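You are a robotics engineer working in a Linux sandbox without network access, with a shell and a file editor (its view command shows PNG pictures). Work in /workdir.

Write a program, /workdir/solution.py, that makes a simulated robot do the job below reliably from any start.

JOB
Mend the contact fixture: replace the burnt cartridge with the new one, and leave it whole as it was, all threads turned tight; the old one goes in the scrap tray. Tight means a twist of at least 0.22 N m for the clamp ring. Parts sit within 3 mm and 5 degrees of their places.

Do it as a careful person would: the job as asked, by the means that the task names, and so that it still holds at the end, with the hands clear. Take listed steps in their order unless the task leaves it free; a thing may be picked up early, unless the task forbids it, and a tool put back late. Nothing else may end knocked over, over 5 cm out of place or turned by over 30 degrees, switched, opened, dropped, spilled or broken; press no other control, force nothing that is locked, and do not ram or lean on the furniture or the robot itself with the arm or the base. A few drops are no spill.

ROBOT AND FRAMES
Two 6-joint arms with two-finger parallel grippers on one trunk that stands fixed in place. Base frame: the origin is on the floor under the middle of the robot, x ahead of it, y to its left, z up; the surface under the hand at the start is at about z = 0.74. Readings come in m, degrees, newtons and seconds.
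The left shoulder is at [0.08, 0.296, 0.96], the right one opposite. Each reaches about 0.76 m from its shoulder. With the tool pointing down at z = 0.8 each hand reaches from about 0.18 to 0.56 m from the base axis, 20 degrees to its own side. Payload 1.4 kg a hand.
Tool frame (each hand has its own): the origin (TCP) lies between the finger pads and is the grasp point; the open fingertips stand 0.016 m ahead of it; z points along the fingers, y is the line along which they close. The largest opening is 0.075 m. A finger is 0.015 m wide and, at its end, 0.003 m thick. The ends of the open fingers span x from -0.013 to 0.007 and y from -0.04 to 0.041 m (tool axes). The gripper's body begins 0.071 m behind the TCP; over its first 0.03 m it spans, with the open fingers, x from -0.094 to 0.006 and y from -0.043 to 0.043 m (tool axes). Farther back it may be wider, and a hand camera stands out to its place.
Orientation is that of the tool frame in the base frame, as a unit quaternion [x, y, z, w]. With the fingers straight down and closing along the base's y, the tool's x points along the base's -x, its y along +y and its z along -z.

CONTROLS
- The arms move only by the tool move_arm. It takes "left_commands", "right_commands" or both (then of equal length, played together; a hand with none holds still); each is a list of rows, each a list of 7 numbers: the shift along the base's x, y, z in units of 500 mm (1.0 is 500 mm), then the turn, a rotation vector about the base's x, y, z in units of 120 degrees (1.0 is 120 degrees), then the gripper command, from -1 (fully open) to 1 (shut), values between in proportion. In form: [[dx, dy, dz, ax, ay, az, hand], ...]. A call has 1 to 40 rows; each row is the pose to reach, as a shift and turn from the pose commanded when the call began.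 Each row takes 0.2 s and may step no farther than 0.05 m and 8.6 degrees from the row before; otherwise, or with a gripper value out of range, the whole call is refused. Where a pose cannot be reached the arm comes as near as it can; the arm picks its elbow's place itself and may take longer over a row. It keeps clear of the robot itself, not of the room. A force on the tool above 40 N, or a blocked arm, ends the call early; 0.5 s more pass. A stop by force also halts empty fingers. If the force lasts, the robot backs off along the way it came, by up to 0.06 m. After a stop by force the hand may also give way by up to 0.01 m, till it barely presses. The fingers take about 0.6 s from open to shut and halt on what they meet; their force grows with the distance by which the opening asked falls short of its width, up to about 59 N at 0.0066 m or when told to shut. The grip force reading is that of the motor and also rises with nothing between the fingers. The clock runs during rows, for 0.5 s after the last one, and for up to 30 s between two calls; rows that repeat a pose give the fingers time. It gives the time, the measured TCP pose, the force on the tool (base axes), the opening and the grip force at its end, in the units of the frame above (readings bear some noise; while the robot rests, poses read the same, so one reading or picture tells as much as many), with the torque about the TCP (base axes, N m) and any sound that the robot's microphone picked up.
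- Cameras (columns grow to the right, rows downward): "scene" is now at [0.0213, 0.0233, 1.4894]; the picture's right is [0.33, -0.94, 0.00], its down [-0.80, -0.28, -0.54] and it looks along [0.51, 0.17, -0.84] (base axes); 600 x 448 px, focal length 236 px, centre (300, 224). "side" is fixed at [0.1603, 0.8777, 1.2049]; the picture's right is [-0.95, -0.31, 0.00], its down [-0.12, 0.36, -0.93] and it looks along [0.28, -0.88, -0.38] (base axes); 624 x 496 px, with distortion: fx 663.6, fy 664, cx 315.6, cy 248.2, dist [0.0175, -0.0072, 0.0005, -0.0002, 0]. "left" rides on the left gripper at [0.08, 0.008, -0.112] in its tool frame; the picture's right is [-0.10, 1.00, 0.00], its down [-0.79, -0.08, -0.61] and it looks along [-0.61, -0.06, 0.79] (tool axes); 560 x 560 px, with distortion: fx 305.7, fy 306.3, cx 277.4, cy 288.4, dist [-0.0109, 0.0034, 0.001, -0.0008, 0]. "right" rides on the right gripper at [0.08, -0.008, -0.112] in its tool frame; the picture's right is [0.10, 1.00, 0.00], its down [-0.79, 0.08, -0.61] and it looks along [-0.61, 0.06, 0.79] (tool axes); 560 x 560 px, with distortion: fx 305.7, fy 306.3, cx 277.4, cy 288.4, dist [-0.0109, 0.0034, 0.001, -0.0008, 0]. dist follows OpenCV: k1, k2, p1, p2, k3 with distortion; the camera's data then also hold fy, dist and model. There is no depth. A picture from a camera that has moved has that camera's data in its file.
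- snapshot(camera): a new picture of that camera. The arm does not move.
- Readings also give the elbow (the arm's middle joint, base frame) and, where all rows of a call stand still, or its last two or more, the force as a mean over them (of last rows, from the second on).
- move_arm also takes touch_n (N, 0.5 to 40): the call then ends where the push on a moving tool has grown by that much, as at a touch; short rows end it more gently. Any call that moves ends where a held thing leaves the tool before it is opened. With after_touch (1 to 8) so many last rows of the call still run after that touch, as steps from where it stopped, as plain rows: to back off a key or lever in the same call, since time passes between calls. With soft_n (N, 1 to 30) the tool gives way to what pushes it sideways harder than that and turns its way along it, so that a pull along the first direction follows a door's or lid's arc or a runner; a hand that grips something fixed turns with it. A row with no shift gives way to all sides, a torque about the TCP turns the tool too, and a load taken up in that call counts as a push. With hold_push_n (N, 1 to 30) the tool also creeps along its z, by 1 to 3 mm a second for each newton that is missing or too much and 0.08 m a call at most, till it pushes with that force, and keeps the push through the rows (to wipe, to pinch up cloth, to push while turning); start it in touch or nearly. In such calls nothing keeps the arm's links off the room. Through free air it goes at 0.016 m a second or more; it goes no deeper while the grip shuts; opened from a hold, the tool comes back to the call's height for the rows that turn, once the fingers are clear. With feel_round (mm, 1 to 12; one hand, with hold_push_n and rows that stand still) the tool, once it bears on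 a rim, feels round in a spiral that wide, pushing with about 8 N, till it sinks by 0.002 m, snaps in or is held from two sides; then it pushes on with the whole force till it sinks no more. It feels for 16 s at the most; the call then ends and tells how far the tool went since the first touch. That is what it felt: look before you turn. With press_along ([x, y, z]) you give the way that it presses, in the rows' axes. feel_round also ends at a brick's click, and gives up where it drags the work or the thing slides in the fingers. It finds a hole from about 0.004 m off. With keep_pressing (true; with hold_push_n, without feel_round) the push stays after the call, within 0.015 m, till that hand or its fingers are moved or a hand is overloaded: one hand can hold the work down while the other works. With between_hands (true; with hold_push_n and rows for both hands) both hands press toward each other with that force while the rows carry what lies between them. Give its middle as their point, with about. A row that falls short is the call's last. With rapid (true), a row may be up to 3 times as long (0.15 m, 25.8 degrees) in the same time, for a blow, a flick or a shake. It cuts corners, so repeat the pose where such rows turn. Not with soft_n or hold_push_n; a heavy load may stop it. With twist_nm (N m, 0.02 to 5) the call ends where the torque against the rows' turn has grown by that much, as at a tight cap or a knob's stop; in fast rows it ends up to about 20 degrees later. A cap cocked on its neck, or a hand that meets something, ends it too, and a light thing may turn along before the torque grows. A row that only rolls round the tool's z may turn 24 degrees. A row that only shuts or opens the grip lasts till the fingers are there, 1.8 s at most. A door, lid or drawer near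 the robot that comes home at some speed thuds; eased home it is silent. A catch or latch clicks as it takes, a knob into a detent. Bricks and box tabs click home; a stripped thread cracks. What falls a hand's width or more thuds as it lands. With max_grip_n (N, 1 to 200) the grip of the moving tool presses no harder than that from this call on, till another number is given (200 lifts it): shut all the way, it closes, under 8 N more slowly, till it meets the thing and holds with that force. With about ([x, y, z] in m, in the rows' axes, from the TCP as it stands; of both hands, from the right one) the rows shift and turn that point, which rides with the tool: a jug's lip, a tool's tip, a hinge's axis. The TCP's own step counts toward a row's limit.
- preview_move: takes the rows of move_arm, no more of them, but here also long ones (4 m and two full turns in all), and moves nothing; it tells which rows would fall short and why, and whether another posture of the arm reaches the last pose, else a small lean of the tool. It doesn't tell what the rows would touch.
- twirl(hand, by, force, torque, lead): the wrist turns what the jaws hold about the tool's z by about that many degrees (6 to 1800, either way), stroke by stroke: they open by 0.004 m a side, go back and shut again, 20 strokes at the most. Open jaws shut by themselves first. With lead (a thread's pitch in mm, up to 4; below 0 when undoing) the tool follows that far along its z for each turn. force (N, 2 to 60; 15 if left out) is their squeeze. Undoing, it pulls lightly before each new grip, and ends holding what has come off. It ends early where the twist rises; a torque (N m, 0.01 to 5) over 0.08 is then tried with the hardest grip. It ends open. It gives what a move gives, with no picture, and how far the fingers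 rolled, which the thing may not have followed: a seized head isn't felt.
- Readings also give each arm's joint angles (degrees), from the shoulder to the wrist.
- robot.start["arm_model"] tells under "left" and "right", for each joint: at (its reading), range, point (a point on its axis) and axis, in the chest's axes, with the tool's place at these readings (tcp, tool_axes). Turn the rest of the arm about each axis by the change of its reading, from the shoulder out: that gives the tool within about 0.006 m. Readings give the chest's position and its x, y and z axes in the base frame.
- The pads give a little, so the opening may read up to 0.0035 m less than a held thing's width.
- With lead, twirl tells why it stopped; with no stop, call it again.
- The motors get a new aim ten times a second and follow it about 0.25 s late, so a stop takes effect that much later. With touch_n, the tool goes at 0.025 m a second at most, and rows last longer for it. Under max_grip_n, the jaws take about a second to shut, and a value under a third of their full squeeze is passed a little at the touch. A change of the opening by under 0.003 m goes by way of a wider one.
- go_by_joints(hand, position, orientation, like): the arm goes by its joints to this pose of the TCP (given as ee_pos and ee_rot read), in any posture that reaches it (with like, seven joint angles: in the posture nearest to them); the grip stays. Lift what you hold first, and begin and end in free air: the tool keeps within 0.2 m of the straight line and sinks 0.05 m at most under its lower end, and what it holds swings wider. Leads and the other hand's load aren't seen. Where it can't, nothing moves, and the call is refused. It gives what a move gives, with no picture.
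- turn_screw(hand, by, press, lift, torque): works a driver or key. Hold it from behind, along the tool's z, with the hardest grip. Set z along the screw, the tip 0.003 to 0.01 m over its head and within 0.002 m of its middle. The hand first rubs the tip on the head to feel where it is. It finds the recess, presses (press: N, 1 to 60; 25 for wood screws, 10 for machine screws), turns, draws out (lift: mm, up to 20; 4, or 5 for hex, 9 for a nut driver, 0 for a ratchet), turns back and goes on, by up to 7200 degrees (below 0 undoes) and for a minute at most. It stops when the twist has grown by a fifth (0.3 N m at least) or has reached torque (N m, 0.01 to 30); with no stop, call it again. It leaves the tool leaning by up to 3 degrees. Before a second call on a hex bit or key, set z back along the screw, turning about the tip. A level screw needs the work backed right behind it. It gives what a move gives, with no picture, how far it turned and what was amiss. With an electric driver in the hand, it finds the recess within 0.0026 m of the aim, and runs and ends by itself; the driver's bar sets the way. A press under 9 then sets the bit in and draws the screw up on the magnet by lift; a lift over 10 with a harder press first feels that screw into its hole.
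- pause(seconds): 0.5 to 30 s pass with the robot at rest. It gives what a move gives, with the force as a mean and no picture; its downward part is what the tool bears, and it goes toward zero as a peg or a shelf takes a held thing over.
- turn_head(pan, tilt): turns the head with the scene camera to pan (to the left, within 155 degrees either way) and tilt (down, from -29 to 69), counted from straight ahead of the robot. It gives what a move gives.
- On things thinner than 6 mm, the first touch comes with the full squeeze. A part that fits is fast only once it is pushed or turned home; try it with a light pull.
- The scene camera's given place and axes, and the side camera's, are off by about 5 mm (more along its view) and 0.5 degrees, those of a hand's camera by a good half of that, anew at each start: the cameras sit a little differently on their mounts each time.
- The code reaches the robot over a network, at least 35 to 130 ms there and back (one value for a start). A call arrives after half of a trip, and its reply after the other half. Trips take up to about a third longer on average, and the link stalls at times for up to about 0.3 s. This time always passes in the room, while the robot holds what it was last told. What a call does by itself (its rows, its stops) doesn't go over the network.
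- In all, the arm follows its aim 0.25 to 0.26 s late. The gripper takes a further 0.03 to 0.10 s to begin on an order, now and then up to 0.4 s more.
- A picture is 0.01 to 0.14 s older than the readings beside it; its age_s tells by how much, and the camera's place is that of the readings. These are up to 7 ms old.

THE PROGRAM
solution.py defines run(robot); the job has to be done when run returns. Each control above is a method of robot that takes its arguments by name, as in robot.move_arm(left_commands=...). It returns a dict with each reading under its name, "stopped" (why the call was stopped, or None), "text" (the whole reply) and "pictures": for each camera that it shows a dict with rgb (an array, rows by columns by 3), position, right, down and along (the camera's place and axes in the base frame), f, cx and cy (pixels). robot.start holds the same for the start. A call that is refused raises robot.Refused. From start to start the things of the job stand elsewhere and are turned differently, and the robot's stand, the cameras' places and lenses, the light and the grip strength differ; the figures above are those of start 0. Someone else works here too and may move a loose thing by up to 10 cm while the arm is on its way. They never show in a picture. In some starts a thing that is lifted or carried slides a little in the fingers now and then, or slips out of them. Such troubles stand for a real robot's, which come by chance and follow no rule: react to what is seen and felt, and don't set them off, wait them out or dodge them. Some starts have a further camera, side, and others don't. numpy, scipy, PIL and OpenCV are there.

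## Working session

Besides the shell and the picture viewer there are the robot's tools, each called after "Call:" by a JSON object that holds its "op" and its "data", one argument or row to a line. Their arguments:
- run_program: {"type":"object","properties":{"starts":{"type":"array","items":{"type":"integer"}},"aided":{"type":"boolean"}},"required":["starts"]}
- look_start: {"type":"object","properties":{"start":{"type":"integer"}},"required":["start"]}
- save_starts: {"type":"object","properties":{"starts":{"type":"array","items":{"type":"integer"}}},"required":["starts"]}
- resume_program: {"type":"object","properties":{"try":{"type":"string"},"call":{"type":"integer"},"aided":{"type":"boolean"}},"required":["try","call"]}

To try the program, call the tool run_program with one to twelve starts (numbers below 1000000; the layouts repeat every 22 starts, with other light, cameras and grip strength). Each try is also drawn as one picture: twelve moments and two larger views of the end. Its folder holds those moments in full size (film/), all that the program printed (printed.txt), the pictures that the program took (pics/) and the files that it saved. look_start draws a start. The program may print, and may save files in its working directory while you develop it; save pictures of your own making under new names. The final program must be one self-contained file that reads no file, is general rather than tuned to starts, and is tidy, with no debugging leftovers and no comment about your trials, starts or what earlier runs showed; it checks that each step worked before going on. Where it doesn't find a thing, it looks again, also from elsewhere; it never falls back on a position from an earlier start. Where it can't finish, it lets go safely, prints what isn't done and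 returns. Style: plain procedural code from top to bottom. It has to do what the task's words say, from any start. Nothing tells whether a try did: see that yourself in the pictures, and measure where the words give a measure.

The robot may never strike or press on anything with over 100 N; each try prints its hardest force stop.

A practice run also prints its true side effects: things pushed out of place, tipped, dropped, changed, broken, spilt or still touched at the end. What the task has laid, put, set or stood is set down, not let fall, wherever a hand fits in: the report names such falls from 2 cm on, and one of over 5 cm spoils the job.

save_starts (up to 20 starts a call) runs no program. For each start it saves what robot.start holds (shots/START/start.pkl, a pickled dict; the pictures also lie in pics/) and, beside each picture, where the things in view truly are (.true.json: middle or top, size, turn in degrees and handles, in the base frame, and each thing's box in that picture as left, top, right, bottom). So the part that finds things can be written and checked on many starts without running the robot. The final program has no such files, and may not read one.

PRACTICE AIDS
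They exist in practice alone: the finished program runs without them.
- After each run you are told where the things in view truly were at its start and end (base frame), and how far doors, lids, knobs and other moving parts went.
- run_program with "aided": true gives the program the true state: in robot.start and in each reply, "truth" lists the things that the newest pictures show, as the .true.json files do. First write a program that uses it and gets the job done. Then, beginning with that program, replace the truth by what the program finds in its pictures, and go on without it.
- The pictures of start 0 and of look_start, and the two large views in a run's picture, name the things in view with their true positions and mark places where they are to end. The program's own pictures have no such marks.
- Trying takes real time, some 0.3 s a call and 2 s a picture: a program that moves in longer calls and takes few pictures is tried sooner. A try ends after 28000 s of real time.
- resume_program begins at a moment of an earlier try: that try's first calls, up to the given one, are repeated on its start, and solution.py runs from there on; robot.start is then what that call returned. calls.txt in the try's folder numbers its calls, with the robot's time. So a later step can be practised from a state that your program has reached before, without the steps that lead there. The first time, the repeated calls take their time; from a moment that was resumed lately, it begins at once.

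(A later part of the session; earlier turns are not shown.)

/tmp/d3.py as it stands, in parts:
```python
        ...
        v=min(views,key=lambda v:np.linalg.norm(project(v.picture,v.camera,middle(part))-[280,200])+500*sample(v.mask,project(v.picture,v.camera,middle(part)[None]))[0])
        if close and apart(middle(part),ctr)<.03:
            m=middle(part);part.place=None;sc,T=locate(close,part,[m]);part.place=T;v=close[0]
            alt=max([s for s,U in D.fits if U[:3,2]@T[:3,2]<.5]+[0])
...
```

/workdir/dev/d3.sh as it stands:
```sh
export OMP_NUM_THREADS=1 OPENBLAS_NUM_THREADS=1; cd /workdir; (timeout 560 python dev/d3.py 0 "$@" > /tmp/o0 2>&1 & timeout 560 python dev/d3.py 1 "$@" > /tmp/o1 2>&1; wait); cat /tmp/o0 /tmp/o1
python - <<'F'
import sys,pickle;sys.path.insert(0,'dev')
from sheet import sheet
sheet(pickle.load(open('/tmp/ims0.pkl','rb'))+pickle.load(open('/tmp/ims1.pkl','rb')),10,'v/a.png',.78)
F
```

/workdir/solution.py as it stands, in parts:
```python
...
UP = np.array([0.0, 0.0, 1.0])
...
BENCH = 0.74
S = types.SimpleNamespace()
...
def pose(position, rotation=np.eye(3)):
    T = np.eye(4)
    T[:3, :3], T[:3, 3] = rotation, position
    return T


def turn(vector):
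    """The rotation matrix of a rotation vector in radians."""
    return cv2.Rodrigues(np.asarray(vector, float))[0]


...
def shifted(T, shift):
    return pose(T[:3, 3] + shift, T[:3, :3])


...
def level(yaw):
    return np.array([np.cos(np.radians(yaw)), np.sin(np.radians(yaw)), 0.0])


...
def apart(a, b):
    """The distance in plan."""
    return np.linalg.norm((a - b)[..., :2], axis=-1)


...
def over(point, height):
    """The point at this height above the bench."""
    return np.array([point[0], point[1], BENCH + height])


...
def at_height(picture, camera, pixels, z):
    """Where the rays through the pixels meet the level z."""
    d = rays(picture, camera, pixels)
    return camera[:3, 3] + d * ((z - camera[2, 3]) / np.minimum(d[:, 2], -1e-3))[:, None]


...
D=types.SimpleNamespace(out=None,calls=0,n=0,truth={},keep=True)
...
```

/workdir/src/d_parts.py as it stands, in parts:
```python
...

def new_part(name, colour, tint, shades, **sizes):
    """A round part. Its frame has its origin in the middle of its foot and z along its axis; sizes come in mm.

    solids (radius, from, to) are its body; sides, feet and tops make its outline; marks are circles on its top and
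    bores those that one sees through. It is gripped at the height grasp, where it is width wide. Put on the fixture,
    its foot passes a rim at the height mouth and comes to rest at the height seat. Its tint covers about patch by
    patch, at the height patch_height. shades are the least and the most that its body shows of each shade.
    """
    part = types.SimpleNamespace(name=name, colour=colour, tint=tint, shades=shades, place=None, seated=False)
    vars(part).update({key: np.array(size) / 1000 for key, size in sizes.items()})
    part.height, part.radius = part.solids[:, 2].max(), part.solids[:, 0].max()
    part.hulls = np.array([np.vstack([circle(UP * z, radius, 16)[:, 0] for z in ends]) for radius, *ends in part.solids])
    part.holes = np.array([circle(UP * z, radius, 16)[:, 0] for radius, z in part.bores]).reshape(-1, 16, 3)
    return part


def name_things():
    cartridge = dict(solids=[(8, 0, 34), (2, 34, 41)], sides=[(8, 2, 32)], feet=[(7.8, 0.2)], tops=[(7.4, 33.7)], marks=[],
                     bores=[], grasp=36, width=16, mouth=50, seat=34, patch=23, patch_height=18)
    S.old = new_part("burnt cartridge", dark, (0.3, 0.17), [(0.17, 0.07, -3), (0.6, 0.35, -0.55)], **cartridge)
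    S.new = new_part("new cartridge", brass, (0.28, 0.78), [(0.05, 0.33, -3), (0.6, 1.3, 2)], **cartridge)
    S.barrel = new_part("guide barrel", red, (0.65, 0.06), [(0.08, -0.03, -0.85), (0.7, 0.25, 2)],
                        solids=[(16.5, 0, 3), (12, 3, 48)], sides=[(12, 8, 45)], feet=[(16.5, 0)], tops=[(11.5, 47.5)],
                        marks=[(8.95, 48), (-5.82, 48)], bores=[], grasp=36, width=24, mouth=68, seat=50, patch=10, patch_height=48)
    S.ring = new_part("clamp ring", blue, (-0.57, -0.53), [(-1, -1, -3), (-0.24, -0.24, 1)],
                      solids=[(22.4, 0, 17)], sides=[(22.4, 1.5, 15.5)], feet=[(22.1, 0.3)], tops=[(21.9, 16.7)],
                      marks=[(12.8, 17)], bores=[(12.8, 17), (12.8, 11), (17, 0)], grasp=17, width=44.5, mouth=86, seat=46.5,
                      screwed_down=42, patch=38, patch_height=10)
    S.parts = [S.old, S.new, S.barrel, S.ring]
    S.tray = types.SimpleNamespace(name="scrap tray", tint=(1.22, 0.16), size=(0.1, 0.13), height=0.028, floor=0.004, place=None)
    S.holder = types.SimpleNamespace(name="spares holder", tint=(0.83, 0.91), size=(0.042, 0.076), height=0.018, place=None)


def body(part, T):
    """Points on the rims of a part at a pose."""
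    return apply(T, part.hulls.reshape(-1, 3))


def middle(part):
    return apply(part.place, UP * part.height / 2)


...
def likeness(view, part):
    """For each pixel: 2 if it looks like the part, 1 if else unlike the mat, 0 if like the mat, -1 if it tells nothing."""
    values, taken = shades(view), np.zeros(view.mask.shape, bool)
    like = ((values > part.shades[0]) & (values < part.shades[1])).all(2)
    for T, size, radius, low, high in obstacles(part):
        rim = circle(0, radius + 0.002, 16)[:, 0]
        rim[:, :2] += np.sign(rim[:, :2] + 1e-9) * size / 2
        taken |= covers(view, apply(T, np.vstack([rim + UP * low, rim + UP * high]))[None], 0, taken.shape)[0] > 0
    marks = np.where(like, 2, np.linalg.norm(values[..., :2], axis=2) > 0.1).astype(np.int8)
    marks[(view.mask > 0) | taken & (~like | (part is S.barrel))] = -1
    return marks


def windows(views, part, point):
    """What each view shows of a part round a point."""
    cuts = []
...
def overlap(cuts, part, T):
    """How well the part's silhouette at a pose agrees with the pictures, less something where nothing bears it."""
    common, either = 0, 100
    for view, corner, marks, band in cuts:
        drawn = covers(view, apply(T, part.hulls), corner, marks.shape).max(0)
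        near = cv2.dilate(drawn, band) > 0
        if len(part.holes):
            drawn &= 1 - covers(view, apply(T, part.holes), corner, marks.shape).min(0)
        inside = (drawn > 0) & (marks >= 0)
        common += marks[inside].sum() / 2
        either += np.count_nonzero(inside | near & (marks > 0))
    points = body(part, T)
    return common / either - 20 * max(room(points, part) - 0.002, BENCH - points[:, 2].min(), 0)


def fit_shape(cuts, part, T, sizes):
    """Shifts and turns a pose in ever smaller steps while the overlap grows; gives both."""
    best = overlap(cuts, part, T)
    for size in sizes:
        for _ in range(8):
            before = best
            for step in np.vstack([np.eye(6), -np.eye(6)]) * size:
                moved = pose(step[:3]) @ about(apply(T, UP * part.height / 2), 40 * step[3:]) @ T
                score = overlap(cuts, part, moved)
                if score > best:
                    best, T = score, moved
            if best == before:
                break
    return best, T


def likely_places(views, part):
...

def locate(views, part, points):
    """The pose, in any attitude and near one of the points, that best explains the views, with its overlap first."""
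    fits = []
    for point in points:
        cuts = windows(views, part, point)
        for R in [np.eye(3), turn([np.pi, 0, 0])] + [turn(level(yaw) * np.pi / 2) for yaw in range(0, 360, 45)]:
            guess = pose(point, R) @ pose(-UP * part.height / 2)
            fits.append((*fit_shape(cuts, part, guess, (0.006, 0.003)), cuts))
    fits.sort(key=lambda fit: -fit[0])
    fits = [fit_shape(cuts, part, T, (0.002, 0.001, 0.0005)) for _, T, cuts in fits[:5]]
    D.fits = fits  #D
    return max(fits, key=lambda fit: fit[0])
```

View /workdir/v/a.png

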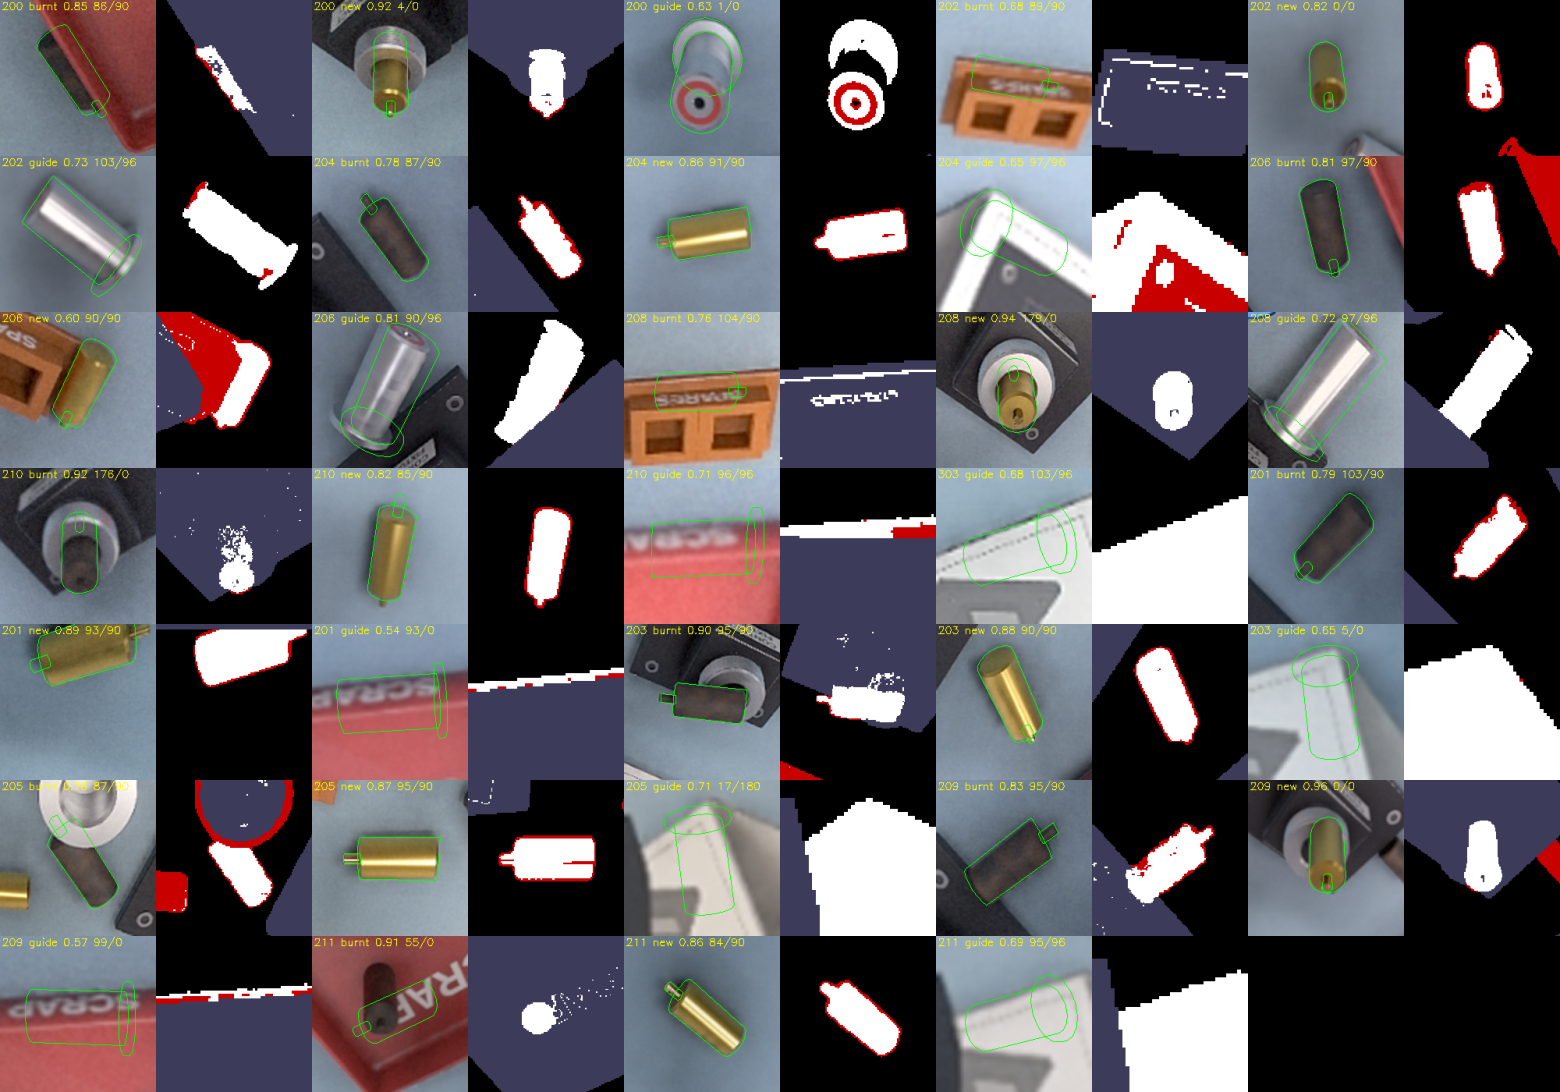

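```bash
cd /workdir; sed -n '/^def run/,$p' runs/021_start200/solution.py | head -50; python - <<'E'
p='/workdir/src/d_parts.py';s=open(p).read()
s=s.replace('''    marks[(view.mask > 0) | taken & (~like | (part is S.barrel))] = -1
    return marks
''','''    marks[(view.mask > 0) | taken & (~like | (part is S.barrel))] = -1
    _, labels, stats, centres = cv2.connectedComponentsWithStats((marks > 0).astype(np.uint8))
    distances = np.linalg.norm(at_height(view.picture, view.camera, centres, BENCH + 0.02) - view.camera[:3, 3], axis=1)
    marks[(np.sqrt(stats[:, 4]) * distances / view.picture["f"] > 0.085)[labels] & (marks > 0)] = 1
    return marks
''')
s=s.replace('''        inside = (drawn > 0) & (marks >= 0)
        common += marks[inside].sum() / 2
        either += np.count_nonzero(inside | near & (marks > 0))
''','''        inside = marks[drawn > 0]
        common += np.count_nonzero(inside == 2) + 0.4 * np.count_nonzero(inside == 1)
        either += len(inside) - 0.55 * np.count_nonzero(inside < 0) + np.count_nonzero(near & (marks > 0) & (drawn == 0))
''')
s=s.replace("def fit_shape(cuts, part, T, sizes):","def fit_shape(cuts, part, T, free, sizes):").replace('''the overlap grows; gives both."""
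    best = overlap(cuts, part, T)
''','''the overlap grows; gives both. Unless free, it keeps level."""
    best, ways = overlap(cuts, part, T), np.eye(6) if free else np.eye(6)[[0, 1, 5]]
''').replace("np.vstack([np.eye(6), -np.eye(6)]) * size","np.vstack([ways, -ways]) * size").replace('''                break
    return best, T
''','''                break
    return best - 0.06 * free, T
''')
a=s.index('def locate')
s=s[:a]+'''def resting(part, R, point):
    """The pose of a part in an attitude, with its middle over a point and its lowest point as high as that."""
    T = pose(point, R) @ pose(-UP * part.height / 2)
    return shifted(T, UP * (point[2] - body(part, T)[:, 2].min()))


def locate(views, part, points):
    """The pose near one of the points that best explains the views, on the bench or propped up, with its overlap first."""
    attitudes = [np.eye(3), turn([np.pi, 0, 0])] + [turn(level(yaw) * np.radians(part.lying)) for yaw in range(0, 360, 45)]
    fits = []
    for point in points:
        cuts = windows(views, part, point)
        for R in attitudes:
            for free, guess in ((False, resting(part, R, over(point, 0))), (True, pose(point, R) @ pose(-UP * part.height / 2))):
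                fits.append((*fit_shape(cuts, part, guess, free, (0.006, 0.003, 0.0015)), free, cuts))
    fits.sort(key=lambda fit: -fit[0])
    fits = [fit_shape(cuts, part, T, free, (0.001, 0.0005)) for _, T, free, cuts in fits[:8]]
    D.fits = fits  #D
    return max(fits, key=lambda fit: fit[0])
'''
s=s.replace("def new_part(name, colour, tint, shades, **sizes):","def new_part(name, colour, tint, shades, lying=90, **sizes):").replace("shades=shades, place","shades=shades, lying=lying, place").replace("(0.7, 0.25, 2)],","(0.7, 0.25, 2)], lying=95.7,")
open(p,'w').write(s)
p='/workdir/dev/d3.py';s=open(p).read()
s=s.replace("sc,T=locate(close,part,[m]);part.place=T;v=close[0]","close=[x for x in close if x.sure] or close[-1:];sc,T=locate(close,part,[m]);part.place=T;v=close[0]")
s=s.replace("if close and apart(middle(part),ctr)<.03:\n            m=middle(part)","if close and abs(c[1])<.4:\n            m=middle(part) if apart(middle(part),ctr)<.03 else ctr")
open(p,'w').write(s)
E
bash dev/d3.sh burnt new guide
```

```text
def run(robot):
    begin(robot);dev_begin()
    rng=np.random.default_rng(int(abs(robot.start['left_ee_pos'][0]*1e4+robot.start['right_ee_pos'][1]*1e7)))
    D.drop={'clamp ring':[int(rng.integers(16,36))],'guide barrel':[int(rng.integers(9,26))],'burnt cartridge':[int(rng.integers(5,22))],'new cartridge':[int(rng.integers(8,45))]}
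    survey()
    for part,step in ((S.ring,take_ring_off),(S.barrel,take_barrel_off),(S.old,scrap_old),(S.new,lambda:put_on(S.new))):
        try:step();log('NODROP',part.name)
        except Trouble as e:log('MISHAP',e)
        for arm in (S.left,S.right):
            if arm.held:
                arm.held.place=None;arm.held=None;arm.sag=np.zeros(6);set_jaws(arm,.075);move(arm,shifted(arm.pose,UP*max(BENCH+.17-arm.pose[2,3],.001)));look(arm)
        log('LANDED',dev_true(part));log(D.truth.get(part.name))
    ckpt('dropped')
    for n in range(4):
        for arm in (S.left,S.right):
            travel(arm,lookouts(arm)[n]);look(arm);log('LOOKOUT',D.n)
    for part in S.parts:
        c=np.array(D.truth[part.name]['centre']);arm=S.left if c[1]>0 else S.right;go_home(other(arm))
        for sw in (0,50):
            h=outward(arm,c)+sw*arm.side
            poses=[tool_pose(over(c+.01*level(h),.13),h,lean) for lean in (15,22,30,38,46)]
            move(arm,min(poses,key=lambda T:strain(arm,T)));look(arm);log('CLOSE',D.n,dev_true(part))
200 burnt 90 far 0.51 tilt 90 err [2. 3. 0.] close 0.45 alt 0.44 tilt 90 err [2. 0. 0.] sure [1] 9s
200 new 0 far 0.57 tilt 8 err [ 0. -1.  2.] close 0.77 alt 0.76 tilt 7 err [ 0. -1.  1.] sure [1, 1] 7s
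200 guide 0 far 0.41 tilt 0 err [-0. -1.  0.] close 0.61 alt 0.48 tilt 0 err [-0. -0.  0.] sure [1, 1] 8s
202 burnt 90 far 0.24 tilt 90 err [ 157. -732.    0.] 7s
202 new 0 far 0.80 tilt 0 err [-1. -1.  0.] close 0.81 alt 0.70 tilt 0 err [-1. -0.  0.] sure [1, 1] 7s
202 guide 96 far 0.66 tilt 96 err [-1. -1.  0.] close 0.73 alt 0.70 tilt 96 err [ 0. -2.  0.] sure [1, 1] 7s
204 burnt 90 far 0.63 tilt 90 err [ 0. -0.  0.] close 0.77 alt 0.74 tilt 90 err [ 1. -1.  0.] sure [1, 1] 7s
204 new 90 far 0.73 tilt 90 err [-0. -1.  0.] close 0.85 alt 0.81 tilt 90 err [ 0. -0.  0.] sure [1, 1] 8s
204 guide 96 far 0.55 tilt 96 err [ 1. -1.  0.] close 0.67 alt 0.66 tilt 96 err [ 3. -4.  0.] sure [1, 1] 6s
206 burnt 90 far 0.62 tilt 90 err [2. 0. 0.] close 0.79 alt 0.77 tilt 90 err [1. 0. 0.] sure [1, 1] 7s
206 new 90 far 0.57 tilt 90 err [-1. -0.  0.] close 0.55 alt 0.53 tilt 90 err [-0.  0.  0.] sure [1] 5s
206 guide 96 far 0.59 tilt 96 err [2. 3. 0.] close 0.73 alt 0.70 tilt 96 err [3. 3. 0.] sure [1, 1] 7s
208 burnt 90 far 0.69 tilt 90 err [1. 7. 0.] close 0.81 alt 0.75 tilt 90 err [0. 5. 0.] sure [0] 6s
208 new 0 far 0.67 tilt 167 err [ 2.  1. -5.] close 0.80 alt 0.78 tilt 170 err [ 2.  1. -7.] sure [1, 1] 7s
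208 guide 96 far 0.59 tilt 96 err [-0.  0.  0.] close 0.65 alt 0.62 tilt 96 err [-0. -1.  0.] sure [1, 1] 7s
210 burnt 0 far 0.43 tilt 25 err [ 2.  2. -1.] close 0.64 alt 0.62 tilt 18 err [ 2. -0. -1.] sure [1, 1] 6s
210 new 90 far 0.66 tilt 90 err [-0. -1.  0.] close 0.83 alt 0.79 tilt 90 err [-0.  1.  0.] sure [1] 5s
210 guide 96 far 0.64 tilt 96 err [-2.  0.  0.] close 0.68 alt 0.66 tilt 96 err [-2. -1.  0.] sure [1, 1] 6s
303 guide 96 far 0.50 tilt 96 err [-0.  1.  0.] 5s
201 burnt 90 far 0.61 tilt 90 err [1. 3. 0.] close 0.74 alt 0.72 tilt 90 err [ 1. -1.  0.] sure [1] 7s
201 new 90 far 0.68 tilt 90 err [ 1. -1.  0.] close 0.85 alt 0.85 tilt 90 err [ 5. -2.  0.] sure [0] 8s
201 guide 0 far 0.42 tilt 0 err [ 0. -0.  0.] close 0.63 alt 0.49 tilt 0 err [0. 0. 0.] sure [1, 1] 7s
203 burnt 90 far 0.72 tilt 95 err [-1.  1. -1.] close 0.80 alt 0.77 tilt 95 err [-0.  0. -1.] sure [1, 1] 7s
203 new 90 far 0.67 tilt 90 err [-1. -1.  0.] close 0.87 alt 0.82 tilt 90 err [ 0. -1.  0.] sure [1, 1] 6s
203 guide 0 far 0.43 tilt 0 err [0. 0. 0.] close 0.57 alt 0.43 tilt 0 err [-0.  0.  0.] sure [1, 1] 7s
205 burnt 90 far 0.47 tilt 90 err [4. 5. 0.] close 0.72 alt 0.71 tilt 90 err [-0. -0.  0.] sure [1, 1] 7s
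205 new 90 far 0.71 tilt 90 err [-0. -0.  0.] close 0.85 alt 0.81 tilt 90 err [-0.  0.  0.] sure [0] 7s
205 guide 180 far 0.39 tilt 96 err [ 37.  25. -10.] close 0.72 alt 0.62 tilt 152 err [10. -1.  4.] sure [1, 1] 8s
209 burnt 90 far 0.73 tilt 90 err [ 1. -1.  0.] close 0.82 alt 0.78 tilt 90 err [ 1. -1.  0.] sure [1] 7s
209 new 0 far 0.70 tilt 2 err [ 0. -1.  1.] close 0.85 alt 0.85 tilt 2 err [ 0. -1. -0.] sure [1, 1] 8s
209 guide 0 far 0.50 tilt 0 err [-0. -0.  0.] close 0.69 alt 0.53 tilt 0 err [-0. -0.  0.] sure [1, 1] 7s
211 burnt 0 far 0.35 tilt 90 err [ -25. -373.  -16.] close 0.66 alt 0.65 tilt 33 err [ 7. -3.  1.] sure [1] 6s
211 new 90 far 0.80 tilt 90 err [ 1. -0.  0.] close 0.85 alt 0.79 tilt 90 err [ 1. -0.  0.] sure [1, 1] 4s
211 guide 96 far 0.64 tilt 96 err [ 1. -3.  0.] close 0.66 alt 0.63 tilt 96 err [0. 0. 0.] sure [1, 1] 9s
```

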